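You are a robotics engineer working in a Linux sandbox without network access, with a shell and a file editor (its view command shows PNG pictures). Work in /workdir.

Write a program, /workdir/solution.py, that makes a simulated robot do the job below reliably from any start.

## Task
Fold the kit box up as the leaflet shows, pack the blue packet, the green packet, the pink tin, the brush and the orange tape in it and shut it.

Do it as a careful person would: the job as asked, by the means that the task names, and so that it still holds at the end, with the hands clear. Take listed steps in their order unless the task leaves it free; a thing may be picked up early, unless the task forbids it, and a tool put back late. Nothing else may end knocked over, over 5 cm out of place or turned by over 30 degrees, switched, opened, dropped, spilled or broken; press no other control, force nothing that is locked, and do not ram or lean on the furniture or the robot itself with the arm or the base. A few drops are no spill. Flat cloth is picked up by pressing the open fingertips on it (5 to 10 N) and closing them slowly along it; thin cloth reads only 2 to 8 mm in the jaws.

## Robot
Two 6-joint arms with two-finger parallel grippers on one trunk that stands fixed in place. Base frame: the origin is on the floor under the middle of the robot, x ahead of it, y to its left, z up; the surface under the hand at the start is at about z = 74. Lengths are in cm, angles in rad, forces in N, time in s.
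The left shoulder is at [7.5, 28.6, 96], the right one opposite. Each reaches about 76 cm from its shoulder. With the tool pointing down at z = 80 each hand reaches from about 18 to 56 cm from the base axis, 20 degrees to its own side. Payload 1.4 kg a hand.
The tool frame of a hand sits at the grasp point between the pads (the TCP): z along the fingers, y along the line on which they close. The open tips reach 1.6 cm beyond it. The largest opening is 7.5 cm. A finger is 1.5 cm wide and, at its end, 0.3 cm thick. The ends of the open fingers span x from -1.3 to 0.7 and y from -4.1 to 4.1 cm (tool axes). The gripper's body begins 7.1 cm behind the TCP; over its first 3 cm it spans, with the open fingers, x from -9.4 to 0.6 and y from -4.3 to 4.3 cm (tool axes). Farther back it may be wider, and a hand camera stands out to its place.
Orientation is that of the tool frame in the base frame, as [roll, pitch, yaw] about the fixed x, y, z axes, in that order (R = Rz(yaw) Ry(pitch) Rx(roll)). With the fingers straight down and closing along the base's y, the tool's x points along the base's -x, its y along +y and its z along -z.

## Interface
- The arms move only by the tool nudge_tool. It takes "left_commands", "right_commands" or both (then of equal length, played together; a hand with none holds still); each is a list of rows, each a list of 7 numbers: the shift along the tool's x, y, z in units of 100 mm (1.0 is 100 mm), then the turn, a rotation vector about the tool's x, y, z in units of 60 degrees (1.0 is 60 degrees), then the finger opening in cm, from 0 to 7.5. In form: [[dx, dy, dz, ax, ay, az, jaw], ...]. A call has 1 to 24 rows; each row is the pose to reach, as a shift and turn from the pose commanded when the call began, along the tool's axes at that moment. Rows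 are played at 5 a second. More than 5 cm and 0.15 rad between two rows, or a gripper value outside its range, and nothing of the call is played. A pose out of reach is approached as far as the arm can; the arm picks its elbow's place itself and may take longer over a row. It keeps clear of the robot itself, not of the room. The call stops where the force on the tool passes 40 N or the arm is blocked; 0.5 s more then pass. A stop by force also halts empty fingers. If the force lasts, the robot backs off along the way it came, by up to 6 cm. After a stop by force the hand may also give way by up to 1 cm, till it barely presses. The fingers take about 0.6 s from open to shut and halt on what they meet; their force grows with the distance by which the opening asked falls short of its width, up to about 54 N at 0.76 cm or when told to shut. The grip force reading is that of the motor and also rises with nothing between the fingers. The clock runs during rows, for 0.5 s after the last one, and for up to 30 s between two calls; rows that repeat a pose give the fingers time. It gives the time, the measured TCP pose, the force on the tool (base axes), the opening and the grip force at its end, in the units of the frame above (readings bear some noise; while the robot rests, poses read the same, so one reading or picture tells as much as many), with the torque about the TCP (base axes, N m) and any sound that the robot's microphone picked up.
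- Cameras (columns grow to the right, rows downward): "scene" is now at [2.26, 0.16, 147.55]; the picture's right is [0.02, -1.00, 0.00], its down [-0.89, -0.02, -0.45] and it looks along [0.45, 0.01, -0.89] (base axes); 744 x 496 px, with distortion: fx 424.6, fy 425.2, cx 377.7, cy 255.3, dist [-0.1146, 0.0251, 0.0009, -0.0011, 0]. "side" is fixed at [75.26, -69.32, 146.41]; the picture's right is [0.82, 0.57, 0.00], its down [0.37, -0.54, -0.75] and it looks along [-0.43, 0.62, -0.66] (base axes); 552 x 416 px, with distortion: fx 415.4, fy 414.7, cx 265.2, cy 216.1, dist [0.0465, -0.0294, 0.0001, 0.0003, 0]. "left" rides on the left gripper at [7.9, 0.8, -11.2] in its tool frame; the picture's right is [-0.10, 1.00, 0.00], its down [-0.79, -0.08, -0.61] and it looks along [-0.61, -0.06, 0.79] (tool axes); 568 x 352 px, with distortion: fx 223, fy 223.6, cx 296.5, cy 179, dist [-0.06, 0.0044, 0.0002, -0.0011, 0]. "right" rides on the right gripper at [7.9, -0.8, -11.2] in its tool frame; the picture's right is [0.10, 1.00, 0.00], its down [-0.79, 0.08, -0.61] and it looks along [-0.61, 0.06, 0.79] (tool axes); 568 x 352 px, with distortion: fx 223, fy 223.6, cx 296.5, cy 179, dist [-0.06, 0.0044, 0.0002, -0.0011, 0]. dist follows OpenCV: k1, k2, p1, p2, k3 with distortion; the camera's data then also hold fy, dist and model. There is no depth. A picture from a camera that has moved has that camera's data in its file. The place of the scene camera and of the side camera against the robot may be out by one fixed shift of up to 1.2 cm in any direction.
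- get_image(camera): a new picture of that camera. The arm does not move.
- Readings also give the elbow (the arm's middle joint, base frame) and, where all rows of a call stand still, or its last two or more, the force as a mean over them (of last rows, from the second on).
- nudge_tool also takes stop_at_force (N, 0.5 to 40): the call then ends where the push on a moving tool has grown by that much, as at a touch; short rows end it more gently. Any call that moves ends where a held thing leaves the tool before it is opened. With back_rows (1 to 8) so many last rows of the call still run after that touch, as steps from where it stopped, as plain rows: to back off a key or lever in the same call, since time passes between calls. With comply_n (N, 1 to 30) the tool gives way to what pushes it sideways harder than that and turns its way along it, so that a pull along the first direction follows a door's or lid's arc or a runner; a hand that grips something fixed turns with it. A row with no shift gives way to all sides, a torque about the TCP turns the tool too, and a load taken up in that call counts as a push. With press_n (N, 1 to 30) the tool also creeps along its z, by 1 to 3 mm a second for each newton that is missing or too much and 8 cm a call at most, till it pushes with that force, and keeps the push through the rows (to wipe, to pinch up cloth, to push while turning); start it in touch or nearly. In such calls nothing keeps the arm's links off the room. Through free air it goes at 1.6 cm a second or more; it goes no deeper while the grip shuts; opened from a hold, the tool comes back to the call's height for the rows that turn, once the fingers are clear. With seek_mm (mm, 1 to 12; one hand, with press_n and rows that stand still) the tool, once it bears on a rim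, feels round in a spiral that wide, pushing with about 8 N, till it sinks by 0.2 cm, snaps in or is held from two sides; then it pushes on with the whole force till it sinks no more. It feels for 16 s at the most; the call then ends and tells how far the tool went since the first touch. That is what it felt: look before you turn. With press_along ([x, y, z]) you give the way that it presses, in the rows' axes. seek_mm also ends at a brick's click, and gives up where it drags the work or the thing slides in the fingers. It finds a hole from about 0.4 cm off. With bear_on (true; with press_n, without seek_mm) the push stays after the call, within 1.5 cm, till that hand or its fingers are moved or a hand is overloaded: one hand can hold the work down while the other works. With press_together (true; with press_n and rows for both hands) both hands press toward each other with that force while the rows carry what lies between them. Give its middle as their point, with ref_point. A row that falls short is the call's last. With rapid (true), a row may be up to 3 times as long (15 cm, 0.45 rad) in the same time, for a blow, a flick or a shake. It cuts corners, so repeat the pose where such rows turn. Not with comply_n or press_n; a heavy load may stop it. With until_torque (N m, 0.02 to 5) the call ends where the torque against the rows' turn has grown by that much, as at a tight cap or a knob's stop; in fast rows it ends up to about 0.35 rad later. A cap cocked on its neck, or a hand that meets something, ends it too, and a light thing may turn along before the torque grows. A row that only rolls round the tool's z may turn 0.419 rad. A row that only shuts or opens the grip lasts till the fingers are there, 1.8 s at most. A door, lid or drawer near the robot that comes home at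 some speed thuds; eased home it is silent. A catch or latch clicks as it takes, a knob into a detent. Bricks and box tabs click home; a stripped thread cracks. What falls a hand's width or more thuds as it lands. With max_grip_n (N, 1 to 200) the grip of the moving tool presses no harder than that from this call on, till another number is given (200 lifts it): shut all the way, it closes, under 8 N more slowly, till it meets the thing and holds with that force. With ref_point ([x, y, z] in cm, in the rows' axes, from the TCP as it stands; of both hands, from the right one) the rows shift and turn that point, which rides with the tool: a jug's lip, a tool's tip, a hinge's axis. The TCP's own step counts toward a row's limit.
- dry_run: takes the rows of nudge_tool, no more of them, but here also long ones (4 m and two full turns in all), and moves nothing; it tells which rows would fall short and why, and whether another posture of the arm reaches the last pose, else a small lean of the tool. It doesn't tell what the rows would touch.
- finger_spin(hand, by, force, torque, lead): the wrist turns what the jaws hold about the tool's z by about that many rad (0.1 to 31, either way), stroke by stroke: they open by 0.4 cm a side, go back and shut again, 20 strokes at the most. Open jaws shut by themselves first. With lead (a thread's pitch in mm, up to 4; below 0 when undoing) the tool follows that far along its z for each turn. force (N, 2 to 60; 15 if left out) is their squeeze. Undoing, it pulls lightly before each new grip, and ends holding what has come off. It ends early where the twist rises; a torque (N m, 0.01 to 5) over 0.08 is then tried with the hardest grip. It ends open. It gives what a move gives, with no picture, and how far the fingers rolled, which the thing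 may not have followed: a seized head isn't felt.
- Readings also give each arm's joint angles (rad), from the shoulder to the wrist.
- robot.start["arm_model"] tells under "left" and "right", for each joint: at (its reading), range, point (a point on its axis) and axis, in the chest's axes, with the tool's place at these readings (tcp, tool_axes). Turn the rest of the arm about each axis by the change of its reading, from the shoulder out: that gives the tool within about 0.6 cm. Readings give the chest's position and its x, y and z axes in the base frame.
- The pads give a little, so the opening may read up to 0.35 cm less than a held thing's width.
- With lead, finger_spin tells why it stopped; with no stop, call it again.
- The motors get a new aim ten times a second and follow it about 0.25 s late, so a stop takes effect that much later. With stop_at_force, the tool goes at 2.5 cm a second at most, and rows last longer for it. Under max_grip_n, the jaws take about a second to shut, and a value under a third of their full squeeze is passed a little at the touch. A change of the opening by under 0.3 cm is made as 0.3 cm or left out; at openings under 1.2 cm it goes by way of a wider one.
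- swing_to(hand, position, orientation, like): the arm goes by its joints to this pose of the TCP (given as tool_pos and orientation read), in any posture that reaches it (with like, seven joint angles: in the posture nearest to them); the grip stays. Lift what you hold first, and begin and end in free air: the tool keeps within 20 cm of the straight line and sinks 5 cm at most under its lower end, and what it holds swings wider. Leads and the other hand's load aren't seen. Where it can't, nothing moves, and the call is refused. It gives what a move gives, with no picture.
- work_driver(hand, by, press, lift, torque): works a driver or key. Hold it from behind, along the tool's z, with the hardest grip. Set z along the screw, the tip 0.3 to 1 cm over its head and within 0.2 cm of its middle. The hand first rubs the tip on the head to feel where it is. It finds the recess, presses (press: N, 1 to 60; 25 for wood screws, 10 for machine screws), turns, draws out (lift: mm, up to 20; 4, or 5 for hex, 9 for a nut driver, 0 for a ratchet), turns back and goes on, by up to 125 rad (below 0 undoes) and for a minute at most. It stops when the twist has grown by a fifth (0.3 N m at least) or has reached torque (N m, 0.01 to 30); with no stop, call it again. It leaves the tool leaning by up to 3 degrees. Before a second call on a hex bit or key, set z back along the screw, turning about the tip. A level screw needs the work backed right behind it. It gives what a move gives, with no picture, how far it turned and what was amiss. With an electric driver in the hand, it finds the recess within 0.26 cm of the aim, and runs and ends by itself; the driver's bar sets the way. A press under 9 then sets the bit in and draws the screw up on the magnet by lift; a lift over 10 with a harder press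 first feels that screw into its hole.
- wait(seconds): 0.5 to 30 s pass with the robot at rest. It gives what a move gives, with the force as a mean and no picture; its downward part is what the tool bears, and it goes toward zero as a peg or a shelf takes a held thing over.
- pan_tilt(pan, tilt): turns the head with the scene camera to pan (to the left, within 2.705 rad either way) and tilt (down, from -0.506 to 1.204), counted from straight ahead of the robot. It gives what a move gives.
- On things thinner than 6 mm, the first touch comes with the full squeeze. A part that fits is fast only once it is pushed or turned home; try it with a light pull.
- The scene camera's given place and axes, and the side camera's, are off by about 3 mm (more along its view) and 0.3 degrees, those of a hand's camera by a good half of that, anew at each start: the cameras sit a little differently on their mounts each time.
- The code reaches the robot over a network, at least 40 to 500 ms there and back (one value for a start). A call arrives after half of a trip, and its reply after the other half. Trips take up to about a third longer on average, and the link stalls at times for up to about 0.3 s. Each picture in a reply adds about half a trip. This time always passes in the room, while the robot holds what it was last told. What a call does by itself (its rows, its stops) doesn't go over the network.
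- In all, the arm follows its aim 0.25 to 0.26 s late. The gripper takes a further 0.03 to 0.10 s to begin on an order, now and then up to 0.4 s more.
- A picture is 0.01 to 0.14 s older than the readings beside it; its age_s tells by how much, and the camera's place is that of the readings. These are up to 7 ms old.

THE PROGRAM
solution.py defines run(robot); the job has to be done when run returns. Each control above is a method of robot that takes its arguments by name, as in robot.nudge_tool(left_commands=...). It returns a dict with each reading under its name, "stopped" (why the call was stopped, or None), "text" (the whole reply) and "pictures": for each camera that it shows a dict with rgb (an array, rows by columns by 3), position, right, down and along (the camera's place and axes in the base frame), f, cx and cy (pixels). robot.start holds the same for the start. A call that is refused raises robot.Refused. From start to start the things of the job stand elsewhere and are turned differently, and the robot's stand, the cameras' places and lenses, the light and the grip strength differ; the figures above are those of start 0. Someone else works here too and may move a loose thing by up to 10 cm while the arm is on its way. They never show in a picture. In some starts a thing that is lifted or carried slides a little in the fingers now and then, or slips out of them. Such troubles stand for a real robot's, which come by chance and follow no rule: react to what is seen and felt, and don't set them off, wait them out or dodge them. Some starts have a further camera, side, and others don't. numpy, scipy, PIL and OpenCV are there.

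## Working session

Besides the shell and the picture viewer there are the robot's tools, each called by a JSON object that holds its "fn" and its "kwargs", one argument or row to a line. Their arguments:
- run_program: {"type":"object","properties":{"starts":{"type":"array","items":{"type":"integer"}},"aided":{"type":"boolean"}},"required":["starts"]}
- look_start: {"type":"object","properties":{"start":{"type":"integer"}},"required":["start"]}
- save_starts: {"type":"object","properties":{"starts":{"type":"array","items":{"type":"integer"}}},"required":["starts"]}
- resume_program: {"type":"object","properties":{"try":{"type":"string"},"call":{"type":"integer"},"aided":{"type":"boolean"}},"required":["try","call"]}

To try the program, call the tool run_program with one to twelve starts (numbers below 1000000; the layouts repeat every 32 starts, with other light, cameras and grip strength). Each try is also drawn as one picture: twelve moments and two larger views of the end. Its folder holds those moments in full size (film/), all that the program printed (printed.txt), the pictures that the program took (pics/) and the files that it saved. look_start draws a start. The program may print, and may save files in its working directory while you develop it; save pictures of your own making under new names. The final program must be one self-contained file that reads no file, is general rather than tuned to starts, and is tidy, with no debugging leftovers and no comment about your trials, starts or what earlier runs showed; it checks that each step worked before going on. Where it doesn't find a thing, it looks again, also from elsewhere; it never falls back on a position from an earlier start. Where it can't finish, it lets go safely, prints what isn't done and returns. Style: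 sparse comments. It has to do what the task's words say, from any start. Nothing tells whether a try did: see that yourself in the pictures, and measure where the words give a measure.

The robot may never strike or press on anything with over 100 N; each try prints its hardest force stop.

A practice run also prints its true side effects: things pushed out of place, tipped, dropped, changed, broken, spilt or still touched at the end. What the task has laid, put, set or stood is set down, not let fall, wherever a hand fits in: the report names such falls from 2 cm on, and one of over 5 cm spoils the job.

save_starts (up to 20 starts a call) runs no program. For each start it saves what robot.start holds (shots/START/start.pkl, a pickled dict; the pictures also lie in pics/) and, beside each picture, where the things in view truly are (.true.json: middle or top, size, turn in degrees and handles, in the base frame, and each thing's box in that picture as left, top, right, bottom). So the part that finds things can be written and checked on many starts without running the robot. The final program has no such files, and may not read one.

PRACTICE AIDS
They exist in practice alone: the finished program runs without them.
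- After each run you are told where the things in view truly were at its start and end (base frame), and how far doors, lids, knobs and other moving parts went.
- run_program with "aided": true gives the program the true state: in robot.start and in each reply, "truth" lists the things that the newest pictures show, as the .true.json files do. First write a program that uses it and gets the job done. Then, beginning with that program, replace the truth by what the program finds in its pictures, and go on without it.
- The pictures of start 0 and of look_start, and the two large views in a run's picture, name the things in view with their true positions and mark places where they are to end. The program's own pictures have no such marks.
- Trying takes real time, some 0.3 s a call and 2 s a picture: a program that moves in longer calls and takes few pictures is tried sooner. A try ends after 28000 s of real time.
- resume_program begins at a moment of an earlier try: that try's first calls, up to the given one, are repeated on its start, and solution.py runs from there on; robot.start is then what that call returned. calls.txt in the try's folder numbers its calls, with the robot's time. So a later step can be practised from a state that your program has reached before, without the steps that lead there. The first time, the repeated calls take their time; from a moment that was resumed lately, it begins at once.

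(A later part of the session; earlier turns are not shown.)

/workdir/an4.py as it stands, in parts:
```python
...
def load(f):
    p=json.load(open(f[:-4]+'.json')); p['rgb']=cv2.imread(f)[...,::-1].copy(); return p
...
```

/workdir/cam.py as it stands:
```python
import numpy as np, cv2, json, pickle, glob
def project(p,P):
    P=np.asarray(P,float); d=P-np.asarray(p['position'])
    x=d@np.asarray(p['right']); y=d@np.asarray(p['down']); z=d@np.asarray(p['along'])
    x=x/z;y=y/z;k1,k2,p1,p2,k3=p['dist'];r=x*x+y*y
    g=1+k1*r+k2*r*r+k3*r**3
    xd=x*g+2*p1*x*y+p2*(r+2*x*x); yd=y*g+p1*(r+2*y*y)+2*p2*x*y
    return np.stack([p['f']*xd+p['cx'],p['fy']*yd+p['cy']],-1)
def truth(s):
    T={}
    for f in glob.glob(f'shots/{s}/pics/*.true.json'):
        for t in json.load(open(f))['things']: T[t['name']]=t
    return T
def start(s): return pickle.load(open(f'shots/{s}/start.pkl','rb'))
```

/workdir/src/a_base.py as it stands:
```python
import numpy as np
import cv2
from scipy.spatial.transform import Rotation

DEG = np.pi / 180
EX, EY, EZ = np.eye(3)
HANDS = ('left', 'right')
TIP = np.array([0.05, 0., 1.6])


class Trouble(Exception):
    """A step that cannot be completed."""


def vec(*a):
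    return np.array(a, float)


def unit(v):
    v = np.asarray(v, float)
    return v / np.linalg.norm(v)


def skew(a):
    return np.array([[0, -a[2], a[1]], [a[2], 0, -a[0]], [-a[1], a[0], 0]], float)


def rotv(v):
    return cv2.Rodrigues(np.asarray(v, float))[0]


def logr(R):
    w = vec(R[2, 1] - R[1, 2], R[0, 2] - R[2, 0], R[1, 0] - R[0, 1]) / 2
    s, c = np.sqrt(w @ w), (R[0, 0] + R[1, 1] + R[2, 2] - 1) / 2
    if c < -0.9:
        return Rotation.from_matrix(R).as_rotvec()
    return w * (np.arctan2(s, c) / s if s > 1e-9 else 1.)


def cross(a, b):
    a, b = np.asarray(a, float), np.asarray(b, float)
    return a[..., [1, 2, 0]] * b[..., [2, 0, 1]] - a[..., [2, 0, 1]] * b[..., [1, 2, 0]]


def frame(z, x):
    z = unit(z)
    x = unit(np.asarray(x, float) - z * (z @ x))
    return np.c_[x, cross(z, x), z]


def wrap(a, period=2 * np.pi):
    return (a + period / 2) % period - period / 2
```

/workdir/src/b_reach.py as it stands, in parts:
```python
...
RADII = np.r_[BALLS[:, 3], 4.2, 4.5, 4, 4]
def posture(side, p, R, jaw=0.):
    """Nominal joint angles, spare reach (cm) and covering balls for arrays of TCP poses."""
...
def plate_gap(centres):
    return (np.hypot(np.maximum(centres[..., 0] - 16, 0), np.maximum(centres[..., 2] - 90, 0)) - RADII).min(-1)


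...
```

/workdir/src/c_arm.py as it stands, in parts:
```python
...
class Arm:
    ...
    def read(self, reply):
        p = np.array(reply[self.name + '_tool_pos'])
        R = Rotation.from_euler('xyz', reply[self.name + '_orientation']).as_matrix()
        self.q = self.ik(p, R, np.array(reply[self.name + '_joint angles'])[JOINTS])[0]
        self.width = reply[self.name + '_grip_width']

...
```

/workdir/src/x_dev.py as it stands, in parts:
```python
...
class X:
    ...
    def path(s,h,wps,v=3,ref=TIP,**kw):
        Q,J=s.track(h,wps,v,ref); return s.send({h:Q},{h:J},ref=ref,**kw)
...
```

```bash
cd /workdir; cat src/c_arm.py; cat src/x_dev.py
```

```text
# ---------------------------------------------------------------- arms

JOINTS = [0, 1, 3, 4, 5, 6]
STIFF = vec(80, 80, 80, 10, 10, 10)                      # N m / rad
DRAG, LOAD_DRAG = vec(.42, .42, .36, .11, .115, .115), 0.15
FLEX = vec(.04, .04, .03, .42, .35, .35) * DEG           # rad / N m, beyond the encoders
PLAY = vec(.16, .07, .02, .03, .08, .06) * DEG


class Arm:
    """Kinematics of one arm and a model of its soft joints."""

    def __init__(self, name, start):
        m, chest = start['arm_model'][name], np.array(start['chest position'])
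        self.name, self.side = name, 1 if name == 'left' else -1
        self.q0 = np.array(m['at'])[JOINTS]
        self.lo, self.hi = np.array(m['range'])[JOINTS].T
        self.points = np.array(m['point'])[JOINTS] + chest
        self.axes = np.array([unit(m['axis'][j]) for j in JOINTS])
        self.gens = [(skew(a), skew(a) @ skew(a)) for a in self.axes]
        self.p0 = np.array(m['tcp']) + chest
        self.R0 = Rotation.from_matrix(np.array(m['tool_axes']).T).as_matrix()
        self.offset = np.zeros(6)
        self.read(start)
        self.cmd = self.q.copy()
        self.aim = self.fk(self.q)[:2]
        self.jaw = self.width
        self.rub = np.zeros(6)
        self.force = np.zeros(6)
        self.ref = TIP
        self.goal = None

    def fk(self, q):
        R, t = np.eye(3), np.zeros(3)
        P, A = np.empty((6, 3)), np.empty((6, 3))
        d = q - self.q0
        s, c = np.sin(d), 1 - np.cos(d)
        for i, (K, KK) in enumerate(self.gens):
            P[i], A[i] = R @ self.points[i] + t, R @ self.axes[i]
            R = R + R @ (s[i] * K + c[i] * KK)
            t = P[i] - R @ self.points[i]
        return R @ self.p0 + t, R @ self.R0, P, A

    def ik(self, p, R, q, steps=40):
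        """Joint angles for a TCP pose, and what is left of the error in cm."""
        q = np.array(q, float)
        for _ in range(steps):
            pc, Rc, P, A = self.fk(q)
            e = np.concatenate([p - pc, 20 * logr(R @ Rc.T)])
            if e @ e < 1e-5:
                break
            J = np.vstack([cross(A, pc - P).T, 20 * A.T])
            d = np.linalg.solve(J.T @ J + np.eye(6) * min(4., .05 + e @ e), J.T @ e)
            new = np.clip(q + d * min(1., .5 / max(abs(d).max(), 1e-9)), self.lo, self.hi)
            if abs(new - q).max() < 1e-5:
                break
            q = new
        return q, float(np.sqrt(e @ e))

    def read(self, reply):
        p = np.array(reply[self.name + '_tool_pos'])
        R = Rotation.from_euler('xyz', reply[self.name + '_orientation']).as_matrix()
        self.q = self.ik(p, R, np.array(reply[self.name + '_joint angles'])[JOINTS])[0]
        self.width = reply[self.name + '_grip_width']

    def torques(self, q, force, ref=TIP):
        """Joint torques of the arm's weight and of a push by the tool."""
        p, R, P, A = self.fk(q)
        mass = vec(0, 1.2, 1., .45, .35, .6) * 9.8
        at = np.array([P[0], (P[1] + P[2]) / 2, (P[2] + P[3]) / 2, P[4], P[5], p + R @ vec(-4, 0, -8)])
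        moment = np.cumsum((mass[:, None] * at)[::-1], 0)[::-1] - np.cumsum(mass[::-1])[::-1, None] * P
        weight = (cross(moment, -EZ) * A).sum(1) / 100
        return weight, (cross(A, p + R @ ref - P) @ force[:3] + A @ force[3:]) / 100

    def hidden(self, q, force, rub):
        """True joint angles minus read ones."""
        weight, push = self.torques(q, force, self.ref)
        return self.offset + FLEX * (weight - push) - PLAY * rub

    def true_q(self):
        return self.q + self.hidden(self.q, self.force, self.rub)

    def pose(self, ref=TIP):
        p, R = self.fk(self.true_q())[:2]
        return p + R @ ref, R

    def lag(self):
        """Joint torques that the motors exert beyond the arm's weight."""
        return (self.cmd - self.q) * STIFF

    def felt(self, ref=TIP):
        """The push of the tool, as the joints' deflection shows it."""
        p, R, P, A = self.fk(self.q)
        weight, push = self.torques(self.q, self.force, ref)
        drag = DRAG + LOAD_DRAG * abs(push - weight)
        J = cross(A, p + R @ ref - P) / 100 / drag[:, None]
        return np.linalg.lstsq(J, self.lag() / drag - self.rub, rcond=None)[0]

    def commands(self, track, ref=TIP):
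        """Motor aims for a list of (true joint angles, push): deflection and friction are added in."""
        out, last, rub = [], self.q if self.goal is None else self.goal, self.rub
        for theta, force in track:
            weight, push = self.torques(theta, force, ref)
            q = theta - self.offset - FLEX * (weight - push)
            rub = np.clip(rub + (q - last) / (0.12 * DEG), -1, 1)
            last = q
            drag = DRAG + LOAD_DRAG * abs(push - weight)
            out.append(np.clip(q + PLAY * rub + (push + rub * drag) / STIFF, self.lo + .004, self.hi - .004))
        self.rub, self.goal, self.force, self.ref = rub, last, np.array(track[-1][1], float), ref
        return out

import pickle
np.set_printoptions(precision=2,suppress=True,linewidth=170)
class X:
    def __init__(s,robot):
        s.robot=robot; s.r=robot.start; s.arm={h:Arm(h,s.r) for h in HANDS}; s.T={}; s.upd(s.r); s.D=[]
        s.way={h:(a.true_q(),) for h,a in s.arm.items()}
    def upd(s,r):
        for t in r.get('truth',[]): s.T[t['name']]=t
    def pic(s,*cams):
        for c in cams: r=s.robot.get_image(camera=c); s.upd(r)
        s.last=r
        return r['pictures'][c]
    def ang(s,r=None):
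        return {t['name'][8:].replace('left ','l').replace('right ','r'):t['now'] for t in (r or s.r).get('truth',[]) if abs(t.get('now',0))>.5}
    def box(s):
        b=s.T['kit box']; R=rotv([0,0,np.radians(b['yaw'])]); c=np.array([*b['centre'][:2],74.])
        s.Rb,s.c=R,c
        return (lambda u,v,z: c+R@np.array([u,v,z],float)),R
    def send(s,Q,J,tag='',hold=1,ref=TIP,**kw):
        n=max(len(q) for q in Q.values()); Q2={h:[] for h in Q}; J2={h:[] for h in Q}; last={h:s.arm[h].cmd for h in Q}
        for k in range(n):
            new={h:Q[h][min(k,len(Q[h])-1)] for h in Q}; m=1
            for h in Q:
                (p0,R0),(p1,R1)=s.arm[h].fk(last[h])[:2],s.arm[h].fk(new[h])[:2]
                m=max(m,int(max(np.linalg.norm(p1-p0)/4.5,np.linalg.norm(logr(R0.T@R1))/.135))+1)
            for h in Q:
                for i in range(1,m+1): Q2[h].append(last[h]+(new[h]-last[h])*i/m); J2[h].append(J[h][min(k,len(J[h])-1)])
            last=new
        Q,J=Q2,J2; n=max(len(q) for q in Q.values())+hold
        for i in range(0,n,24):
            args={}
            for h in Q:
                a=s.arm[h]; pc,Rc=a.aim; rows=[]
                for k in range(i,min(n,i+24)):
                    a.cmd=Q[h][min(k,len(Q[h])-1)]; a.jaw=J[h][min(k,len(J[h])-1)]; p,R=a.aim=a.fk(a.cmd)[:2]
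                    rows.append([*(Rc.T@(p-pc)/10),*(logr(Rc.T@R)/(np.pi/3)),a.jaw])
                args[h+'_commands']=rows
            t=s.robot.dry_run(**args)['text']
            if not hasattr(s,'seen'): s.seen=1; print(t)
            if 'short' in t and 'no row' not in t: print('  DRY',t); raise Trouble(t)
            r=s.r=s.robot.nudge_tool(**args,**kw); s.upd(r)
            for a in s.arm.values(): a.read(r)
            extra=[l for l in r['text'].split('\n') if not l.startswith(('left_','right_','clock','chest','head','left joints','right joints'))]
            extra=[l for l in extra if not l.startswith('stops so far')]
            if extra: print('  !',extra)
            if 'out of reach' in r['text']: raise Trouble('short')
            if r['stopped']:
                for h in Q:
                    a=s.arm[h]; a.cmd=a.q.copy(); a.aim=a.fk(a.q)[:2]; a.goal=None; a.force=np.zeros(6); s.way[h]=(a.true_q(),)
                break
        if tag is not None:
          for h in Q:
            a=s.arm[h]; p,R=a.pose(ref); Rb=s.Rb
            print(tag,h[0],Rb.T@(p-s.c),'e',Rb.T@(p-a.fk(s.way[h][0])[0]-a.fk(s.way[h][0])[1]@ref),'F',(Rb.T@a.felt(ref)).round(1),'w',a.width,s.ang())
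        return r
    def track(s,h,wps,v=3,ref=TIP):
        a=s.arm[h]; th=s.way[h][0]; p0,R0=a.fk(th)[:2]; p0=p0+R0@ref; F0=a.force; j0=a.jaw; T=[];J=[]
        for w in wps:
            p,R,F,j=(list(w)+[None]*3)[:4]; p=p0 if p is None else np.array(p,float); R=R0 if R is None else R; F=F0 if F is None else np.r_[F,0,0,0][:6]; j=j0 if j is None else j
            d=logr(R0.T@R); n=int(max(np.linalg.norm(p-p0)/v,np.linalg.norm(d)/min(.1,v*.06),np.linalg.norm((F-F0)[:3])/3))+1
            for k in range(1,n+1):
                t=k/n; Rk=R0@rotv(d*t); th,e=a.ik(p0+(p-p0)*t-Rk@ref,Rk,th); T.append((th,F0+(F-F0)*t)); J.append(j0+(j-j0)*t)
            if e>.1: print('  ik short',h,round(e,2),th)
            p0,R0,F0,j0=p,R,F,j
        s.way[h]=(th,)
        return a.commands(T,ref),J
    def path(s,h,wps,v=3,ref=TIP,**kw):
        Q,J=s.track(h,wps,v,ref); return s.send({h:Q},{h:J},ref=ref,**kw)
    def go(s,h,p,R=None,F=None,j=None,**kw): return s.path(h,[(p,R,F,j)],**kw)
    def both(s,W,v=3,**kw):
        t={h:s.track(h,W[h],v) for h in W}; return s.send({h:t[h][0] for h in t},{h:t[h][1] for h in t},**kw)
    def calib(s):
        B,Rb=s.box(); rows={h:[] for h in HANDS}; Y={h:[] for h in HANDS}
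        for (x,y,z),tilt,roll in (((40,16,90),.2,0),((38,13,86),.3,1.1),((50,14,88),.6,-.9),((36,18,84),0,-.5)):
            W={}
            for h,a in s.arm.items():
                p=vec(x,y*a.side+2,z); rad=unit([x-6,p[1]-30*a.side,0])
                W[h]=[(p,rotv(cross(rad,EZ)*tilt)@rotv(EZ*roll*a.side)@frame(-EZ,-rad),None,3)]
            s.both(W,tag=None)
            for h,a in s.arm.items():
                p=s.pic(h); Rc,tc=campose(p); pr,Rr,P,A=a.fk(a.q); pt,Rt=a.fk(a.true_q())[:2]; Q=Rt@Rr.T
                Rc,tc=Q@Rc,pt+Q@(tc-pr)
                R,t,n,m,sd,rms=fit_blank(p,Rb.T@Rc,Rb.T@(tc-s.c)); R=Rb@R;t=Rb@t+s.c
                if sd[:3].max()>.3: continue
                J=np.r_[cross(A,tc-P).T,20*A.T]; C=np.zeros((6,6)); C[:3,:3]=Rt; C[3:,3:]=Rt*20
                rows[h].append(np.c_[J,C]); Y[h].append(np.r_[t-tc,20*logr(R@Rc.T)])
        for h,a in s.arm.items():
            A=np.vstack(rows[h]); y=np.concatenate(Y[h]); w=.08/np.r_[np.ones(6)*2*DEG,[.13]*3,[.17*DEG]*3]
            c=np.linalg.solve(A.T@A+np.diag(w**2),A.T@y); a.offset=c[:6]; s.way[h]=(s.way[h][0]+c[:6],)
            print('cal',h,len(rows[h]),c[:6]/DEG,c[6:9],(y-A@c).std().round(2))
    def park(s,h):
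        a=s.arm[h]; s.go(h,vec(30,45*a.side,98),frame(-EZ,-unit([24,15*a.side,0])),(0,0,0),tag=None)
    def now(s,n): return s.T['kit box '+n]['now'] if 'kit box '+n in s.T else None
    def resync(s,h):
        a=s.arm[h]; p,R=a.fk(a.q)[:2]; t=s.r['clock']; q=a.q.copy()
        r=s.r=s.robot.swing_to(hand=h,position=list(p),orientation=list(Rotation.from_matrix(R).as_euler('xyz')),like=list(np.insert(a.q,2,0)))
        a.read(r); a.cmd=q; a.aim=(p,R); a.goal=None; a.force=np.zeros(6); s.way[h]=(a.true_q(),); print('resync',r['clock']-t,(a.q-q)/DEG)
    def balls(s,h,wps,ref,jaw=0):
        C=[];R=None;p=None
        for w in wps:
            p=p if w[0] is None else w[0]; R=R if w[1] is None else w[1]; pc,Rc,tw=strained(p-R@ref,R,np.array(w[2],float),ref)
            for pp,RR in ((pc,Rc),(p-R@ref,R)):
                q,sp,c=posture(s.arm[h].side,pp,RR,jaw); C.append(c)
                if sp<.7 or plate_gap(c)<.5 or tw>.2: print('  plan short',h,sp.round(1),plate_gap(c).round(1),tw.round(2),q)
        return np.array(C)
    def holder(s,h,pt,F,others,floor=74.6):
        R=leanings(50*DEG); p=pt-R@TIP; pc,Rc,tw=strained(p,R,np.array(F,float)); side=s.arm[h].side
        q,sp,c=posture(side,p,R); _,sp2,c2=posture(side,pc,Rc); sp3=posture(side,p+6*EZ,R)[1]
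        M=np.c_[sp,sp2,sp3,plate_gap(c2),(.17-tw)*60,(c[:,:,2]-RADII).min(1)-floor]
        ok=np.where(M.min(1)>.3)[0]; g=np.minimum(arm_gap(c2[ok,None],others),arm_gap(c[ok,None],others)).min(1)-3
        M=np.c_[M[ok],g]; i=np.argmin(np.exp(-M).sum(1)); R=R[ok[i]]; print('holder',M[i].round(1),s.Rb.T@R[:,2],s.Rb.T@R[:,0]); return R
```

```bash
cd /workdir; cat box.py fit0.py; cat e19.py; cat mock.py
```

```text
def mirror(P): return [(-u,v) for u,v in P]
def sym(P): return P+mirror(P)[::-1]
EAR=[(10.5,8.8),(15.05,8.8),(15.05,12.8),(13.9,14.7),(10.5,14.7)]
WING=[(9.7,15.0),(11.6,16.05),(13.1,18.0),(14.05,19.6),(14.05,29.5),(9.7,31.05)]
# name: parent, point on the crease, its axis, outline as the blank lies flat
PANELS={
 'base':(None,None,None,sym([(10.15,-9.15),(10.15,9.15)])),
 'front':('base',(0,-9.15),(-1,0),sym([(10.2,-14.2),(10.2,-9.15)])),
 'top':('front',(0,-14.2),(-1,0),sym([(9.85,-14.9),(9.85,-14.2)])),
 'inner':('top',(0,-14.9),(-1,0),sym([(9.55,-19.82),(9.85,-14.9)])),
 'back':('base',(0,9.15),(1,0),sym([(10.2,9.15),(10.2,14.2)])),
 'lid':('back',(0,14.2),(1,0),sym([(9.7,14.2),(9.7,31.55)])),
 'flap':('lid',(0,31.55),(1,0),sym([(9.4,31.55),(8.15,35.92)])),
}
for _s in (1,-1):
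    _m=lambda P:[(_s*u,v) for u,v in P]
    PANELS['side',_s]=('base',(10.15*_s,0),(0,-_s),_m([(10.15,-8.8),(15.2,-8.8),(15.2,8.8),(10.15,8.8)]))
    PANELS['bear',_s]=(('side',_s),(0,8.8),(1,0),_m(EAR))
    PANELS['fear',_s]=(('side',_s),(0,-8.8),(-1,0),_m([(u,-v) for u,v in EAR]))
    PANELS['wing',_s]=('lid',(9.7*_s,0),(0,-_s),_m(WING))
def frames(ang):
    F={}
    for n,(par,pt,ax,_) in PANELS.items():
        if par is None: F[n]=(np.eye(3),np.zeros(3)); continue
        Q=rotv(np.radians(ang.get(n,0))*np.array([*ax,0.])); c=np.array([*pt,.15]); R,t=F[par]
        F[n]=(R@Q,t+R@(c-Q@c))
    return F
def blank_points():
    P=[];N=[];K=[]
    def add(a,b,kind,step=.6):
        a,b=np.array(a,float),np.array(b,float); L=np.linalg.norm(b-a); n=max(1,int((L-.6)/step)); d=(b-a)/L
        for t in (np.arange(n)+.5)/n*(L-.6)+.3:
            for s in (1,-1):
                p=a+d*t; P.append([s*p[0],p[1],.3]); N.append([s*d[1],-d[0],0]); K.append(kind)
    for line in ([(0,-19.82),(3.8,-19.82)],[(7.6,-19.82),(9.55,-19.82),(9.85,-15.)],[(10.5,-14.7),(13.9,-14.7),(15.05,-12.8),(15.05,-8.8)],[(15.2,-8.8),(15.2,8.8)],[(15.05,8.8),(15.05,12.8),(13.9,14.7),(11.5,14.7)],WING[1:],[(9.4,31.55),(8.15,35.92),(0,35.92)]):
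        for a,b in zip(line,line[1:]): add(a,b,0)
    for v,u in ((-9.15,10),(9.15,10),(14.2,9.5),(31.55,9.3),(-14.55,9.7)): add((0,v),(u,v),1)
    add((10.15,-8.5),(10.15,8.5),1); add((9.7,15.5),(9.7,30.5),1)
    add((10.6,8.8),(15,8.8),1); add((10.6,-8.8),(15,-8.8),1)
    return np.array(P),np.array(N),np.array(K)
BP,BN,BK=blank_points()
def proj(p,c):
    z=np.maximum(c[...,2],1e-3); x=c[...,0]/z;y=c[...,1]/z;k1,k2,p1,p2,k3=p['dist'];r=np.minimum(x*x+y*y,4)
    g=1+k1*r+k2*r*r+k3*r**3
    return np.stack([p['f']*(x*g+2*p1*x*y+p2*(r+2*x*x))+p['cx'],p['fy']*(y*g+p1*(r+2*y*y)+2*p2*x*y)+p['cy']],-1)
def fit_blank(p,Rc,tc,dbg=None):
    """Rc,tc: camera pose in the box frame"""
    rgb=cv2.GaussianBlur(p['rgb'].astype(np.float32),(0,0),.7); H,W=rgb.shape[:2]
    lum=rgb.sum(-1)+10; ch=(rgb[...,0]-rgb[...,1])/lum; L=np.log(lum)
    x=np.zeros(6)
    def cam(x,P): 
        return (P-tc-x[:3])@(rotv(x[3:]/20)@Rc)
    for it,rng in enumerate((14,10,6,4,3,3)):
        c=cam(x,BP); m=proj(p,c); ok=(c[:,2]>3)&(m[:,0]>4)&(m[:,0]<W-5)&(m[:,1]>4)&(m[:,1]<H-5)
        P,N,K,m=BP[ok],BN[ok],BK[ok],m[ok]
        t=proj(p,cam(x,P+.1*np.cross([0,0,1],N)))-m; n=np.c_[t[:,1],-t[:,0]]; n/=np.linalg.norm(n,axis=1)[:,None]
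        sc=((proj(p,cam(x,P+.1*N))-m)*n).sum(1)*10; n*=np.sign(sc)[:,None]; sc=abs(sc)
        s=np.arange(-rng-6,rng+6.1,.5); S=(m[:,None]+s[None,:,None]*n[:,None]).astype(np.float32)
        tt=np.c_[n[:,1],-n[:,0]][:,None].astype(np.float32)
        get=lambda im: sum(cv2.remap(im,(S+k*tt)[...,0],(S+k*tt)[...,1],cv2.INTER_LINEAR,borderMode=cv2.BORDER_REPLICATE) for k in (-1.5,0,1.5))/3
        C,Lm=get(ch),get(L); cm=np.median(cv2.remap(L,m[K==1,:1].astype(np.float32),m[K==1,1:].astype(np.float32),1))
        i=np.arange(12,len(s)-12)
        step=(C[:,i-3]-C[:,i+3])/.08*(Lm[:,i+8]>cm-.8)
        w=np.clip(np.round(sc*.45*2),4,12).astype(int)[:,None]; g=lambda j:np.take_along_axis(Lm,j,1)
        ridge=np.minimum(g(i-w),g(i+w))-Lm[:,i]; ridge=(.5*ridge+.25*(g(i-w)+g(i+w)-2*Lm[:,i]))/.06*(ridge>0)*(ridge<.25)*(Lm[:,i]>cm-.6)
        sco=np.where(K[:,None]==0,step,ridge); j=(sco*np.exp(-.3*(s[i]/rng)**2)).argmax(1).clip(1,len(i)-2); r=np.arange(len(j))
        a,b,c_=sco[r,j-1],sco[r,j],sco[r,j+1]; d=s[i][j]+.5*np.clip(.5*(a-c_)/np.minimum(a-2*b+c_,-1e-6),-1,1)
        good=b>.5; wt=np.where(K==0,1,.6)*good*(sc>2)
        tgt=(m*n).sum(1)+d
        for k in range(4):
            res=lambda x:(proj(p,cam(x,P))*n).sum(1)-tgt
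            r0=res(x); Jm=np.array([(res(x+1e-3*e)-r0)/1e-3 for e in np.eye(6)]).T
            w2=wt/(1+(r0/(rng/3 if k<2 else rng/4))**2)**2*1.0
            Hh=Jm.T@(Jm*w2[:,None])*.3+np.eye(6)*1.
            x=x-np.linalg.solve(Hh,Jm.T@(w2*r0)*.3+x*1.)
    inl=(abs(r0)<1.2)&(wt>0)
    if dbg is not None:
        im=cv2.resize(p['rgb'][...,::-1],None,fx=1.5,fy=1.5)
        for (u,v),g in zip(proj(p,cam(x,P)),inl): cv2.circle(im,(int(u*1.5+.75),int(v*1.5+.75)),1,(0,255,0) if g else (0,0,255),-1)
        dbg.append(im)
    return rotv(x[3:]/20)@Rc,tc+x[:3],inl.sum(),len(inl),np.sqrt(np.diag(np.linalg.inv(Hh))),r0[inl].std()
def campose(p): return Rotation.from_matrix(np.c_[p['right'],p['down'],p['along']]).as_matrix(),np.array(p['position'])
FLAT={'lside':((-10.15,0),(-1,0),5.05,6),'rside':((10.15,0),(1,0),5.05,6),'lwing':((-9.7,24),(-1,0),4.35,3),'rwing':((9.7,24),(1,0),4.35,3),'flap':((0,31.55),(0,1),4.37,5),'inner':((0,-14.9),(0,-1),4.92,2)}
TN={'lside':'left side','rside':'right side','lwing':'left lid wing','rwing':'right lid wing','flap':'lid flap','inner':'inner wall'}
def pinch(x,name,G,P,rmax=26):
    B,Rb=x.box(); hp,o,L,half=FLAT[name]; o=Rb@vec(*o,0); e=cross(o,EZ); best=None
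    def stroke(t,sx,rock,w):
        def st(r,w,lift,H=0,P=P,gap=0):
            R=rotv(e*r*DEG)@rotv(o*rock*DEG)@frame(-EZ,sx*e); so=np.sign(R[:,1]@o)
            ref=vec(.7 if R[2,0]<0 else -.6,-so*(w/2+.2),1.6)
            return B(*hp,.3)+e*t+o*(L+gap-w-.2),R,np.r_[-o*H-EZ*P,e*lift*w],ref
        return st
    for h in HANDS:
        for t in np.linspace(-half,half,5):
            for sx in (1,-1):
                for rock in range(-35,36,7):
                    st=stroke(t,sx,rock,0); M=[]
                    for w in (st(-3,6.2,-5),st(rmax,6.2,7,.3*P)):
                        p,R,F,ref=w; pc,Rc,tw=strained(p-R@ref,R,F[:3],ref)
                        for pp,RR in ((p-R@ref+3*EZ,R),(p-R@ref,R),(pc,Rc)):
                            q,sp,c=posture(x.arm[h].side,pp,RR,6); M+=[sp-1,plate_gap(c)]
                        M.append((.2-tw)*40)
                    sc=np.exp(-np.array(M)).sum()+.002*abs(t)
                    if best is None or sc<best[0]: best=sc,h,t,sx,rock,min(M)
    sc,h,t,sx,rock,m=best; a=x.arm[h]
    if m<-.5: print(name,'no plan',best); return
    o2='left' if h=='right' else 'right'
    if a is not getattr(x,'used',None): x.park(o2)
    x.used=a; st=stroke(t,sx,rock,0); J=min(7.5,L+2.15)
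    p,R,F,ref=st(-3.5,J,-.3*P,gap=.7)
    x.go(h,p+8*EZ,R,j=J,tag=None,ref=ref); x.path(h,[(p+1*EZ,),(p,),(None,None,F)],v=1,tag=None,ref=ref)
    z=a.pose(ref)[0][2]-74; lean=np.degrees(np.arcsin(a.pose()[1][2,1]*np.sign(R[:,1]@o)))
    a.jaw=0; x.go(h,p,R,F,j=0,tag=None,max_grip_n=G,hold=3,ref=ref); w=a.width; g=x.r[h+'_finger_force']
    W=[st(r,w+.1,lift,H*P) for r,lift,H in ((-3,-.2*P,0),(0,1,0),(10,5,.1),(rmax,7,.3))]; ref=W[0][3]
    r=x.path(h,[k[:3] for k in W],v=1,tag=None,ref=ref); A=x.ang(); w2,g2=a.width,r[h+'_finger_force']
    a.jaw=7.5; x.go(h,None,None,(0,0,-3),tag=None,hold=1,j=7.5,max_grip_n=200,ref=ref)
    x.path(h,[(p+2*EZ,st(10,w,0)[1],(0,0,0)),(p+9*EZ,)],tag=None,ref=ref)
    print(name,G,P,h,t,rock,'m %.1f z %.2f lean %.1f'%(m,z,lean),'w',w,g,'->',w2,g2,A,x.ang())
def run(robot):
    import os
    x=X(robot); x.calib(); x.box(); x.park('left'); x.park('right'); print(os.getcwd(),os.path.exists('/workdir/cam.py'))
    for n,G,P in (('lside',16,22),('rside',16,22),('inner',19,24),('lwing',14,20),('rwing',14,20),('flap',16,22)):
        pinch(x,n,G,P); x.pic('scene')
"""Kinematic stand-in to catch coding errors and unreachable rows before a real try."""
import sys,runpy,copy,numpy as np,cv2,os
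from scipy.spatial.transform import Rotation
from cam import start,truth
G=runpy.run_path('solution.py'); Arm,rotv=G['Arm'],G['rotv']
class Mock:
    class Refused(Exception): pass
    def __init__(s,n):
        s.start=start(n); s.start["truth"]=list(truth(n).values())+[dict(name="kit box %s side"%k,now=20) for k in ("left","right")]; s.a={h:Arm(h,s.start) for h in ('left','right')}; s.n=0
        s.aim={h:a.fk(a.q)[:2] for h,a in s.a.items()}; s.mount={}
        for h,(p,R) in s.aim.items():
            c=s.start['pictures'][h]; s.mount[h]=(R.T@(c['position']-p),R.T@np.c_[c['right'],c['down'],c['along']])
    def reply(s):
        r={k:v for k,v in s.start.items() if k not in('pictures','arm_model')}; r['text']='clock: 0'; r['pictures']={}; s.n+=1
        for h,a in s.a.items():
            p,R=a.fk(a.q)[:2]; r[h+'_tool_pos']=list(p); r[h+'_orientation']=list(Rotation.from_matrix(R).as_euler('xyz')); r[h+'_joint angles']=list(np.insert(a.q,2,0)); r[h+'_grip_width']=a.jaw
        return r
    def nudge_tool(s,left_commands=None,right_commands=None,**kw):
        for h,rows in (('left',left_commands),('right',right_commands)):
            if rows is None: continue
            assert 1<=len(rows)<=24; p0,R0=s.aim[h]; a=s.a[h]; lp,lR=p0,R0
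            for r in np.array(rows):
                p,R=p0+R0@r[:3]*10,R0@rotv(r[3:6]*np.pi/3); assert 0<=r[6]<=7.5
                if np.linalg.norm(p-lp)>5 or np.linalg.norm(G['logr'](lR.T@R))>.15: raise s.Refused('row too long')
                a.q,e=a.ik(p,R,a.q); a.jaw=r[6]; lp,lR=p,R
            s.aim[h]=p,R
        P={h:G['posture'](a.side,*s.aim[h],a.jaw) for h,a in s.a.items()}; g=G['arm_gap'](P['left'][2],P['right'][2]); pg=min(G['plate_gap'](v[2]) for v in P.values())
        if os.environ.get('GAP'):
            d=np.linalg.norm(P['left'][2][:,None]-P['right'][2],axis=2)-G['RADII'][:,None]-G['RADII']; print(s.n,round(g,1),np.unravel_index(d.argmin(),d.shape))
        if g<1.4 or pg<.4: print('gap short',s.n,round(g,1),round(pg,1))
        return s.reply()
    def dry_run(s,**k): return dict(text='ok')
    def swing_to(s,hand,position,orientation,like=None):
        s.aim[hand]=np.array(position),Rotation.from_euler("xyz",orientation).as_matrix(); s.a[hand].q=s.a[hand].ik(*s.aim[hand],s.a[hand].q)[0]; return s.reply()
    def wait(s,seconds): return s.reply()
    def pan_tilt(s,pan,tilt): return s.reply()
    def get_image(s,camera):
        c=dict(s.start['pictures'][camera])
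        if camera in s.a:
            p,R=s.a[camera].fk(s.a[camera].q)[:2]; t,Q=s.mount[camera]; c['position']=p+R@t; c['right'],c['down'],c['along']=(R@Q).T
            sc=s.start['pictures']['scene']; H,W=c['rgb'].shape[:2]; u,v=np.meshgrid(np.arange(W),np.arange(H))
            m=cv2.undistortPoints(np.stack([u,v],-1).reshape(-1,1,2).astype(float),np.array([[c['f'],0,c['cx']],[0,c['fy'],c['cy']],[0,0,1]]),np.array(c['dist'],float)).reshape(H,W,2)
            d=np.dstack([m,np.ones((H,W))])@(R@Q).T; P=c['position']+d*((74.3-c['position'][2])/np.minimum(d[...,2],-.01))[...,None]
            from cam import project
            m=project(sc,P).astype(np.float32); c['rgb']=cv2.remap(sc['rgb'],m[...,0],m[...,1],1)
        return dict(pictures={camera:c},truth=s.start['truth'],text='taken',stopped=None)
m=Mock(int(sys.argv[1])); os.makedirs('/tmp/mock',exist_ok=True); os.chdir('/tmp/mock') if 0 else None
G['run'](m); print('calls',m.n)
```

View /workdir/start0/pics/000_scene.png

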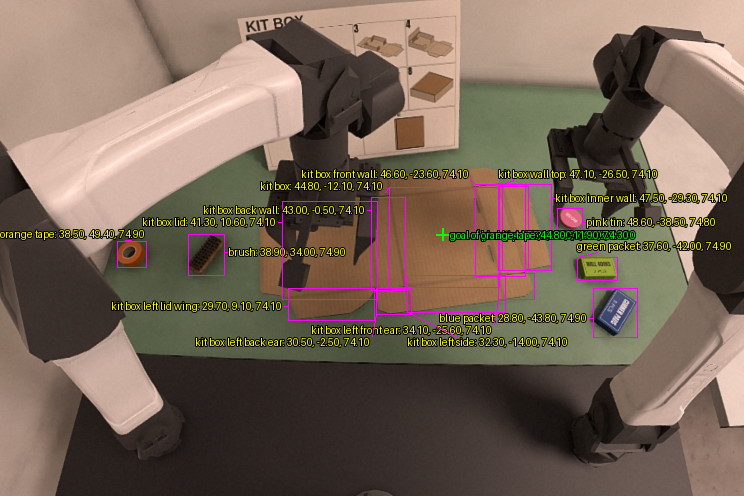

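```bash
cd /workdir; ls runs | tr '\n' ' '; ls v | tr '\n' ' '; python3 -c "
import json
t=json.load(open('shots/11/pics/000_scene.true.json')) if __import__('os').path.exists('shots/11/pics/000_scene.true.json') else None
print(json.dumps(t)[:3500])
"; ls shots/11 shots/11/pics
```

```text
003_start4 004_start12 005_start11 006_start11 006_start27 006_start4 007_start11 008_start11 009_start11 010_start11 011_start11 011_start27 012_start27 013_start27 014_start12 015_start12 016_start12 017_start12 018_start12 019_start11 020_start11 021_start11 022_start11 023_start12 024_start11 025_start11 026_start11 027_start11 028_start11 029_start11 030_start11 031_start4 032_start4 a.png b.png blank.npy hid.pkl {"time_s": 0.0, "things": [{"name": "kit box", "centre": [49.5, -1.9, 74.1], "size": [20.3, 18.3, 0.3], "yaw": 13.0, "tilt": 0, "foot_top_z": [74.0, 74.3], "box": [327, 238, 439, 340]}, {"name": "blue packet", "centre": [43.0, -38.9, 74.9], "size": [8.0, 4.5, 1.8], "yaw": -87.0, "tilt": 0, "foot_top_z": [74.0, 75.8], "box": [541, 290, 588, 318]}, {"name": "kit box inside", "top": [49.4, -1.8, 74.3], "size": [17.6, 14.6], "yaw": 13.0}, {"name": "green packet", "centre": [61.7, -36.9, 74.9], "size": [6.5, 4.0, 1.8], "yaw": 159.0, "tilt": 0, "foot_top_z": [74.0, 75.8], "box": [521, 217, 544, 246]}, {"name": "pink tin", "centre": [64.7, -28.5, 74.8], "size": [4.6, 4.6, 1.7], "yaw": -102.0, "tilt": 0, "foot_top_z": [74.0, 75.7], "box": [483, 212, 505, 232]}, {"name": "brush", "centre": [54.5, 52.0, 74.9], "size": [8.0, 3.0, 1.9], "yaw": 142.0, "tilt": 0, "foot_top_z": [74.0, 75.9], "box": [110, 253, 148, 287]}, {"name": "orange tape", "centre": [69.8, 36.7, 74.9], "size": [5.0, 5.0, 1.8], "yaw": -47.0, "tilt": 0, "foot_top_z": [74.0, 75.8], "box": [199, 203, 223, 224]}, {"name":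 "kit box lid flap", "centre": [41.7, 30.9, 74.1], "handles": [[41.4, 32.2, 74.1]], "moves": "turns", "axis": [0.97, 0.23, 0.0], "pivot": [42.2, 28.8, 74.1], "now": 0.0, "shut_open": [90.0, 0.0], "box": [201, 282, 228, 364]}, {"name": "kit box left lid wing", "centre": [32.7, 18.0, 74.1], "handles": [[31.0, 18.8, 74.1]], "moves": "turns", "axis": [-0.23, 0.97, 0.0], "pivot": [34.8, 18.2, 74.1], "now": 0.0, "shut_open": [90.0, 0.0], "box": [231, 343, 317, 386]}, {"name": "kit box lid", "centre": [44.2, 20.4, 74.1], "moves": "turns", "axis": [0.97, 0.23, 0.0], "pivot": [46.2, 12.0, 74.1], "now": 0.0, "shut_open": [90.0, 0.0], "box": [221, 262, 320, 367]}, {"name": "kit box right lid wing", "centre": [55.5, 23.4, 74.1], "handles": [[56.7, 24.9, 74.1]], "moves": "turns", "axis": [0.23, -0.97, 0.0], "pivot": [53.6, 22.6, 74.1], "now": 0.0, "shut_open": [90.0, 0.0], "box": [225, 252, 300, 279]}, {"name": "kit box left front ear", "centre": [39.8, -16.3, 74.1], "handles": [[41.3, -18.2, 74.1]], "moves": "turns", "axis": [-0.97, -0.23, 0.0], "pivot": [39.0, -13.4, 74.1], "now": -0.0, "shut_open": [90.0, 0.0], "box": [438, 311, 473, 340]}]}
shots/11:
pics
start.pkl

shots/11/pics:
000_left.json
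000_left.png
000_left.true.json
000_right.json
000_right.png
000_right.true.json
000_scene.json
000_scene.png
000_scene.true.json
000_side.json
000_side.png
000_side.true.json
```

```bash
cd /workdir; cat > an10.py <<'E'
exec(open('src/a_base.py').read()+open('src/b_reach.py').read())
np.set_printoptions(precision=1,suppress=True,linewidth=170)
def rng(c,yaw,hp,o,half,a=.5,jaw=1.,kmax=42):
    Rb=rotv(EZ*yaw*DEG); o=Rb@vec(*o,0); e=cross(o,EZ); H=vec(*c,74.3)+Rb@vec(*hp,0); out=[]
    rho=np.arange(-60,66,5)
    for side in (1,-1):
      for t in np.linspace(-half,half,5):
        for sx in (1,-1):
          for k in range(-kmax,kmax+1,7):
            R=np.array([rotv(e*r*DEG)@rotv(o*k*DEG)@frame(-EZ,sx*e) for r in rho])
            p=H+e*t+EZ*.4-R@TIP
            q,sp,cc=posture(side,p,R,jaw); ok=(sp>1.5)&(plate_gap(cc)>.8)&((cc[...,2]-RADII).min(1)>73.6)
            i0=12
            if not ok[i0]: continue
            lo=hi=i0
            while lo>0 and ok[lo-1] and abs(q[lo-1]-q[lo]).max()<.6: lo-=1
            while hi<len(rho)-1 and ok[hi+1] and abs(q[hi+1]-q[hi]).max()<.6: hi+=1
            out.append((rho[hi],rho[lo],side,t,sx,k))
    return out
for name,hp,o,half in (('far',(10.15,0),(1,0),7),('near',(-10.15,0),(-1,0),7),('fwing',(9.7,24),(1,0),4),('nwing',(-9.7,24),(-1,0),4),('flap',(0,31.55),(0,1),6)):
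  print(name)
  for yaw in (-15,0,15,30):
    s=''
    for cx in (34,38,42,46,50):
        r=rng((cx,-3),yaw,hp,o,half)
        if not r: s+='%28s'%'-'; continue
        b=max(r,key=lambda x:(x[0],-x[1],-abs(x[5]))); s+='  %3d..%2d %s k%3d (min %3d)   '%(b[1],b[0],'LR'[b[2]<0],b[5],min(x[1] for x in r))
    print('%3d'%yaw,s)
E
python3 an10.py
```

```text
far
-15   -45..60 R k 42 (min -50)     -35..60 R k 35 (min -40)     -30..60 R k 42 (min -30)     -20..60 R k 42 (min -20)     -10..60 R k 42 (min -15)   
  0   -30..60 R k 14 (min -35)     -20..60 R k 14 (min -25)     -10..60 R k 14 (min -15)       0..60 R k 14 (min  -5)                              -
 15   -50..60 L k-42 (min -55)     -40..60 L k-42 (min -40)     -30..60 L k-42 (min -30)     -20..60 L k-42 (min -20)      -5..60 L k-42 (min  -5)   
 30   -60..60 L k-28 (min -60)     -60..60 L k-35 (min -60)     -55..60 L k-42 (min -55)     -45..60 L k-42 (min -45)     -30..60 L k-42 (min -30)   
near
-15   -20..60 R k-14 (min -25)     -25..60 R k-21 (min -40)     -35..60 R k-28 (min -60)     -40..60 R k-35 (min -60)     -50..60 R k-42 (min -60)   
  0    -5..60 L k 21 (min -15)     -25..60 L k 35 (min -35)     -30..60 L k 42 (min -50)     -40..50 R k-28 (min -55)     -55..40 R k-21 (min -60)   
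 15   -15..60 L k 21 (min -25)     -25..60 L k 28 (min -35)     -35..60 L k 28 (min -50)     -45..60 L k 42 (min -60)     -45..60 L k 42 (min -60)   
 30   -25..60 L k 14 (min -45)     -40..60 L k 21 (min -55)     -50..60 L k 28 (min -60)     -60..60 L k 35 (min -60)     -60..60 L k 28 (min -60)   
fwing
-15   -10..60 L k  0 (min -10)      -5..60 L k  0 (min  -5)                              -                           -                           -
  0   -25..60 L k  0 (min -35)     -25..60 L k-42 (min -25)     -15..60 L k-42 (min -15)      -5..60 L k-35 (min  -5)                              -
 15   -35..60 L k 14 (min -50)     -35..60 L k-14 (min -45)     -30..60 L k -7 (min -35)     -25..60 L k -7 (min -35)     -20..60 L k-42 (min -20)   
 30   -45..60 L k  7 (min -60)     -45..60 L k  0 (min -60)     -45..60 L k-14 (min -60)     -45..60 L k-28 (min -55)     -40..60 L k-28 (min -50)   
nwing
-15   -25..60 R k-35 (min -50)     -35..60 R k-42 (min -55)     -45..45 R k-42 (min -60)     -55..30 L k-14 (min -60)     -55..25 L k-21 (min -60)   
  0   -10..60 L k  0 (min -20)     -20..60 L k 42 (min -35)     -35..50 L k 28 (min -50)     -45..45 L k 28 (min -55)     -50..40 L k 28 (min -60)   
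 15                            -  -10..60 L k  0 (min -20)     -20..60 L k  7 (min -35)     -30..60 L k 28 (min -55)     -30..60 L k 42 (min -60)   
 30                            -    0..50 L k-28 (min  -5)      -5..60 L k -7 (min -20)     -20..60 L k  0 (min -35)     -40..60 L k  7 (min -55)   
flap
-15   -60..60 L k  0 (min -60)     -60..60 L k -7 (min -60)     -60..60 L k-14 (min -60)     -60..60 L k-21 (min -60)     -60..60 L k-28 (min -60)   
  0   -60..60 L k  0 (min -60)     -60..60 L k  0 (min -60)     -60..60 L k  0 (min -60)     -60..60 L k  0 (min -60)     -60..60 L k  0 (min -60)   
 15   -60..60 L k  0 (min -60)     -60..60 L k  0 (min -60)     -60..60 L k  0 (min -60)     -60..60 L k  0 (min -60)     -60..60 L k -7 (min -60)   
 30     0..60 L k 14 (min -35)     -15..60 L k 14 (min -55)     -45..60 L k -7 (min -60)     -55..60 L k-14 (min -60)     -60..60 L k-28 (min -60)   
```

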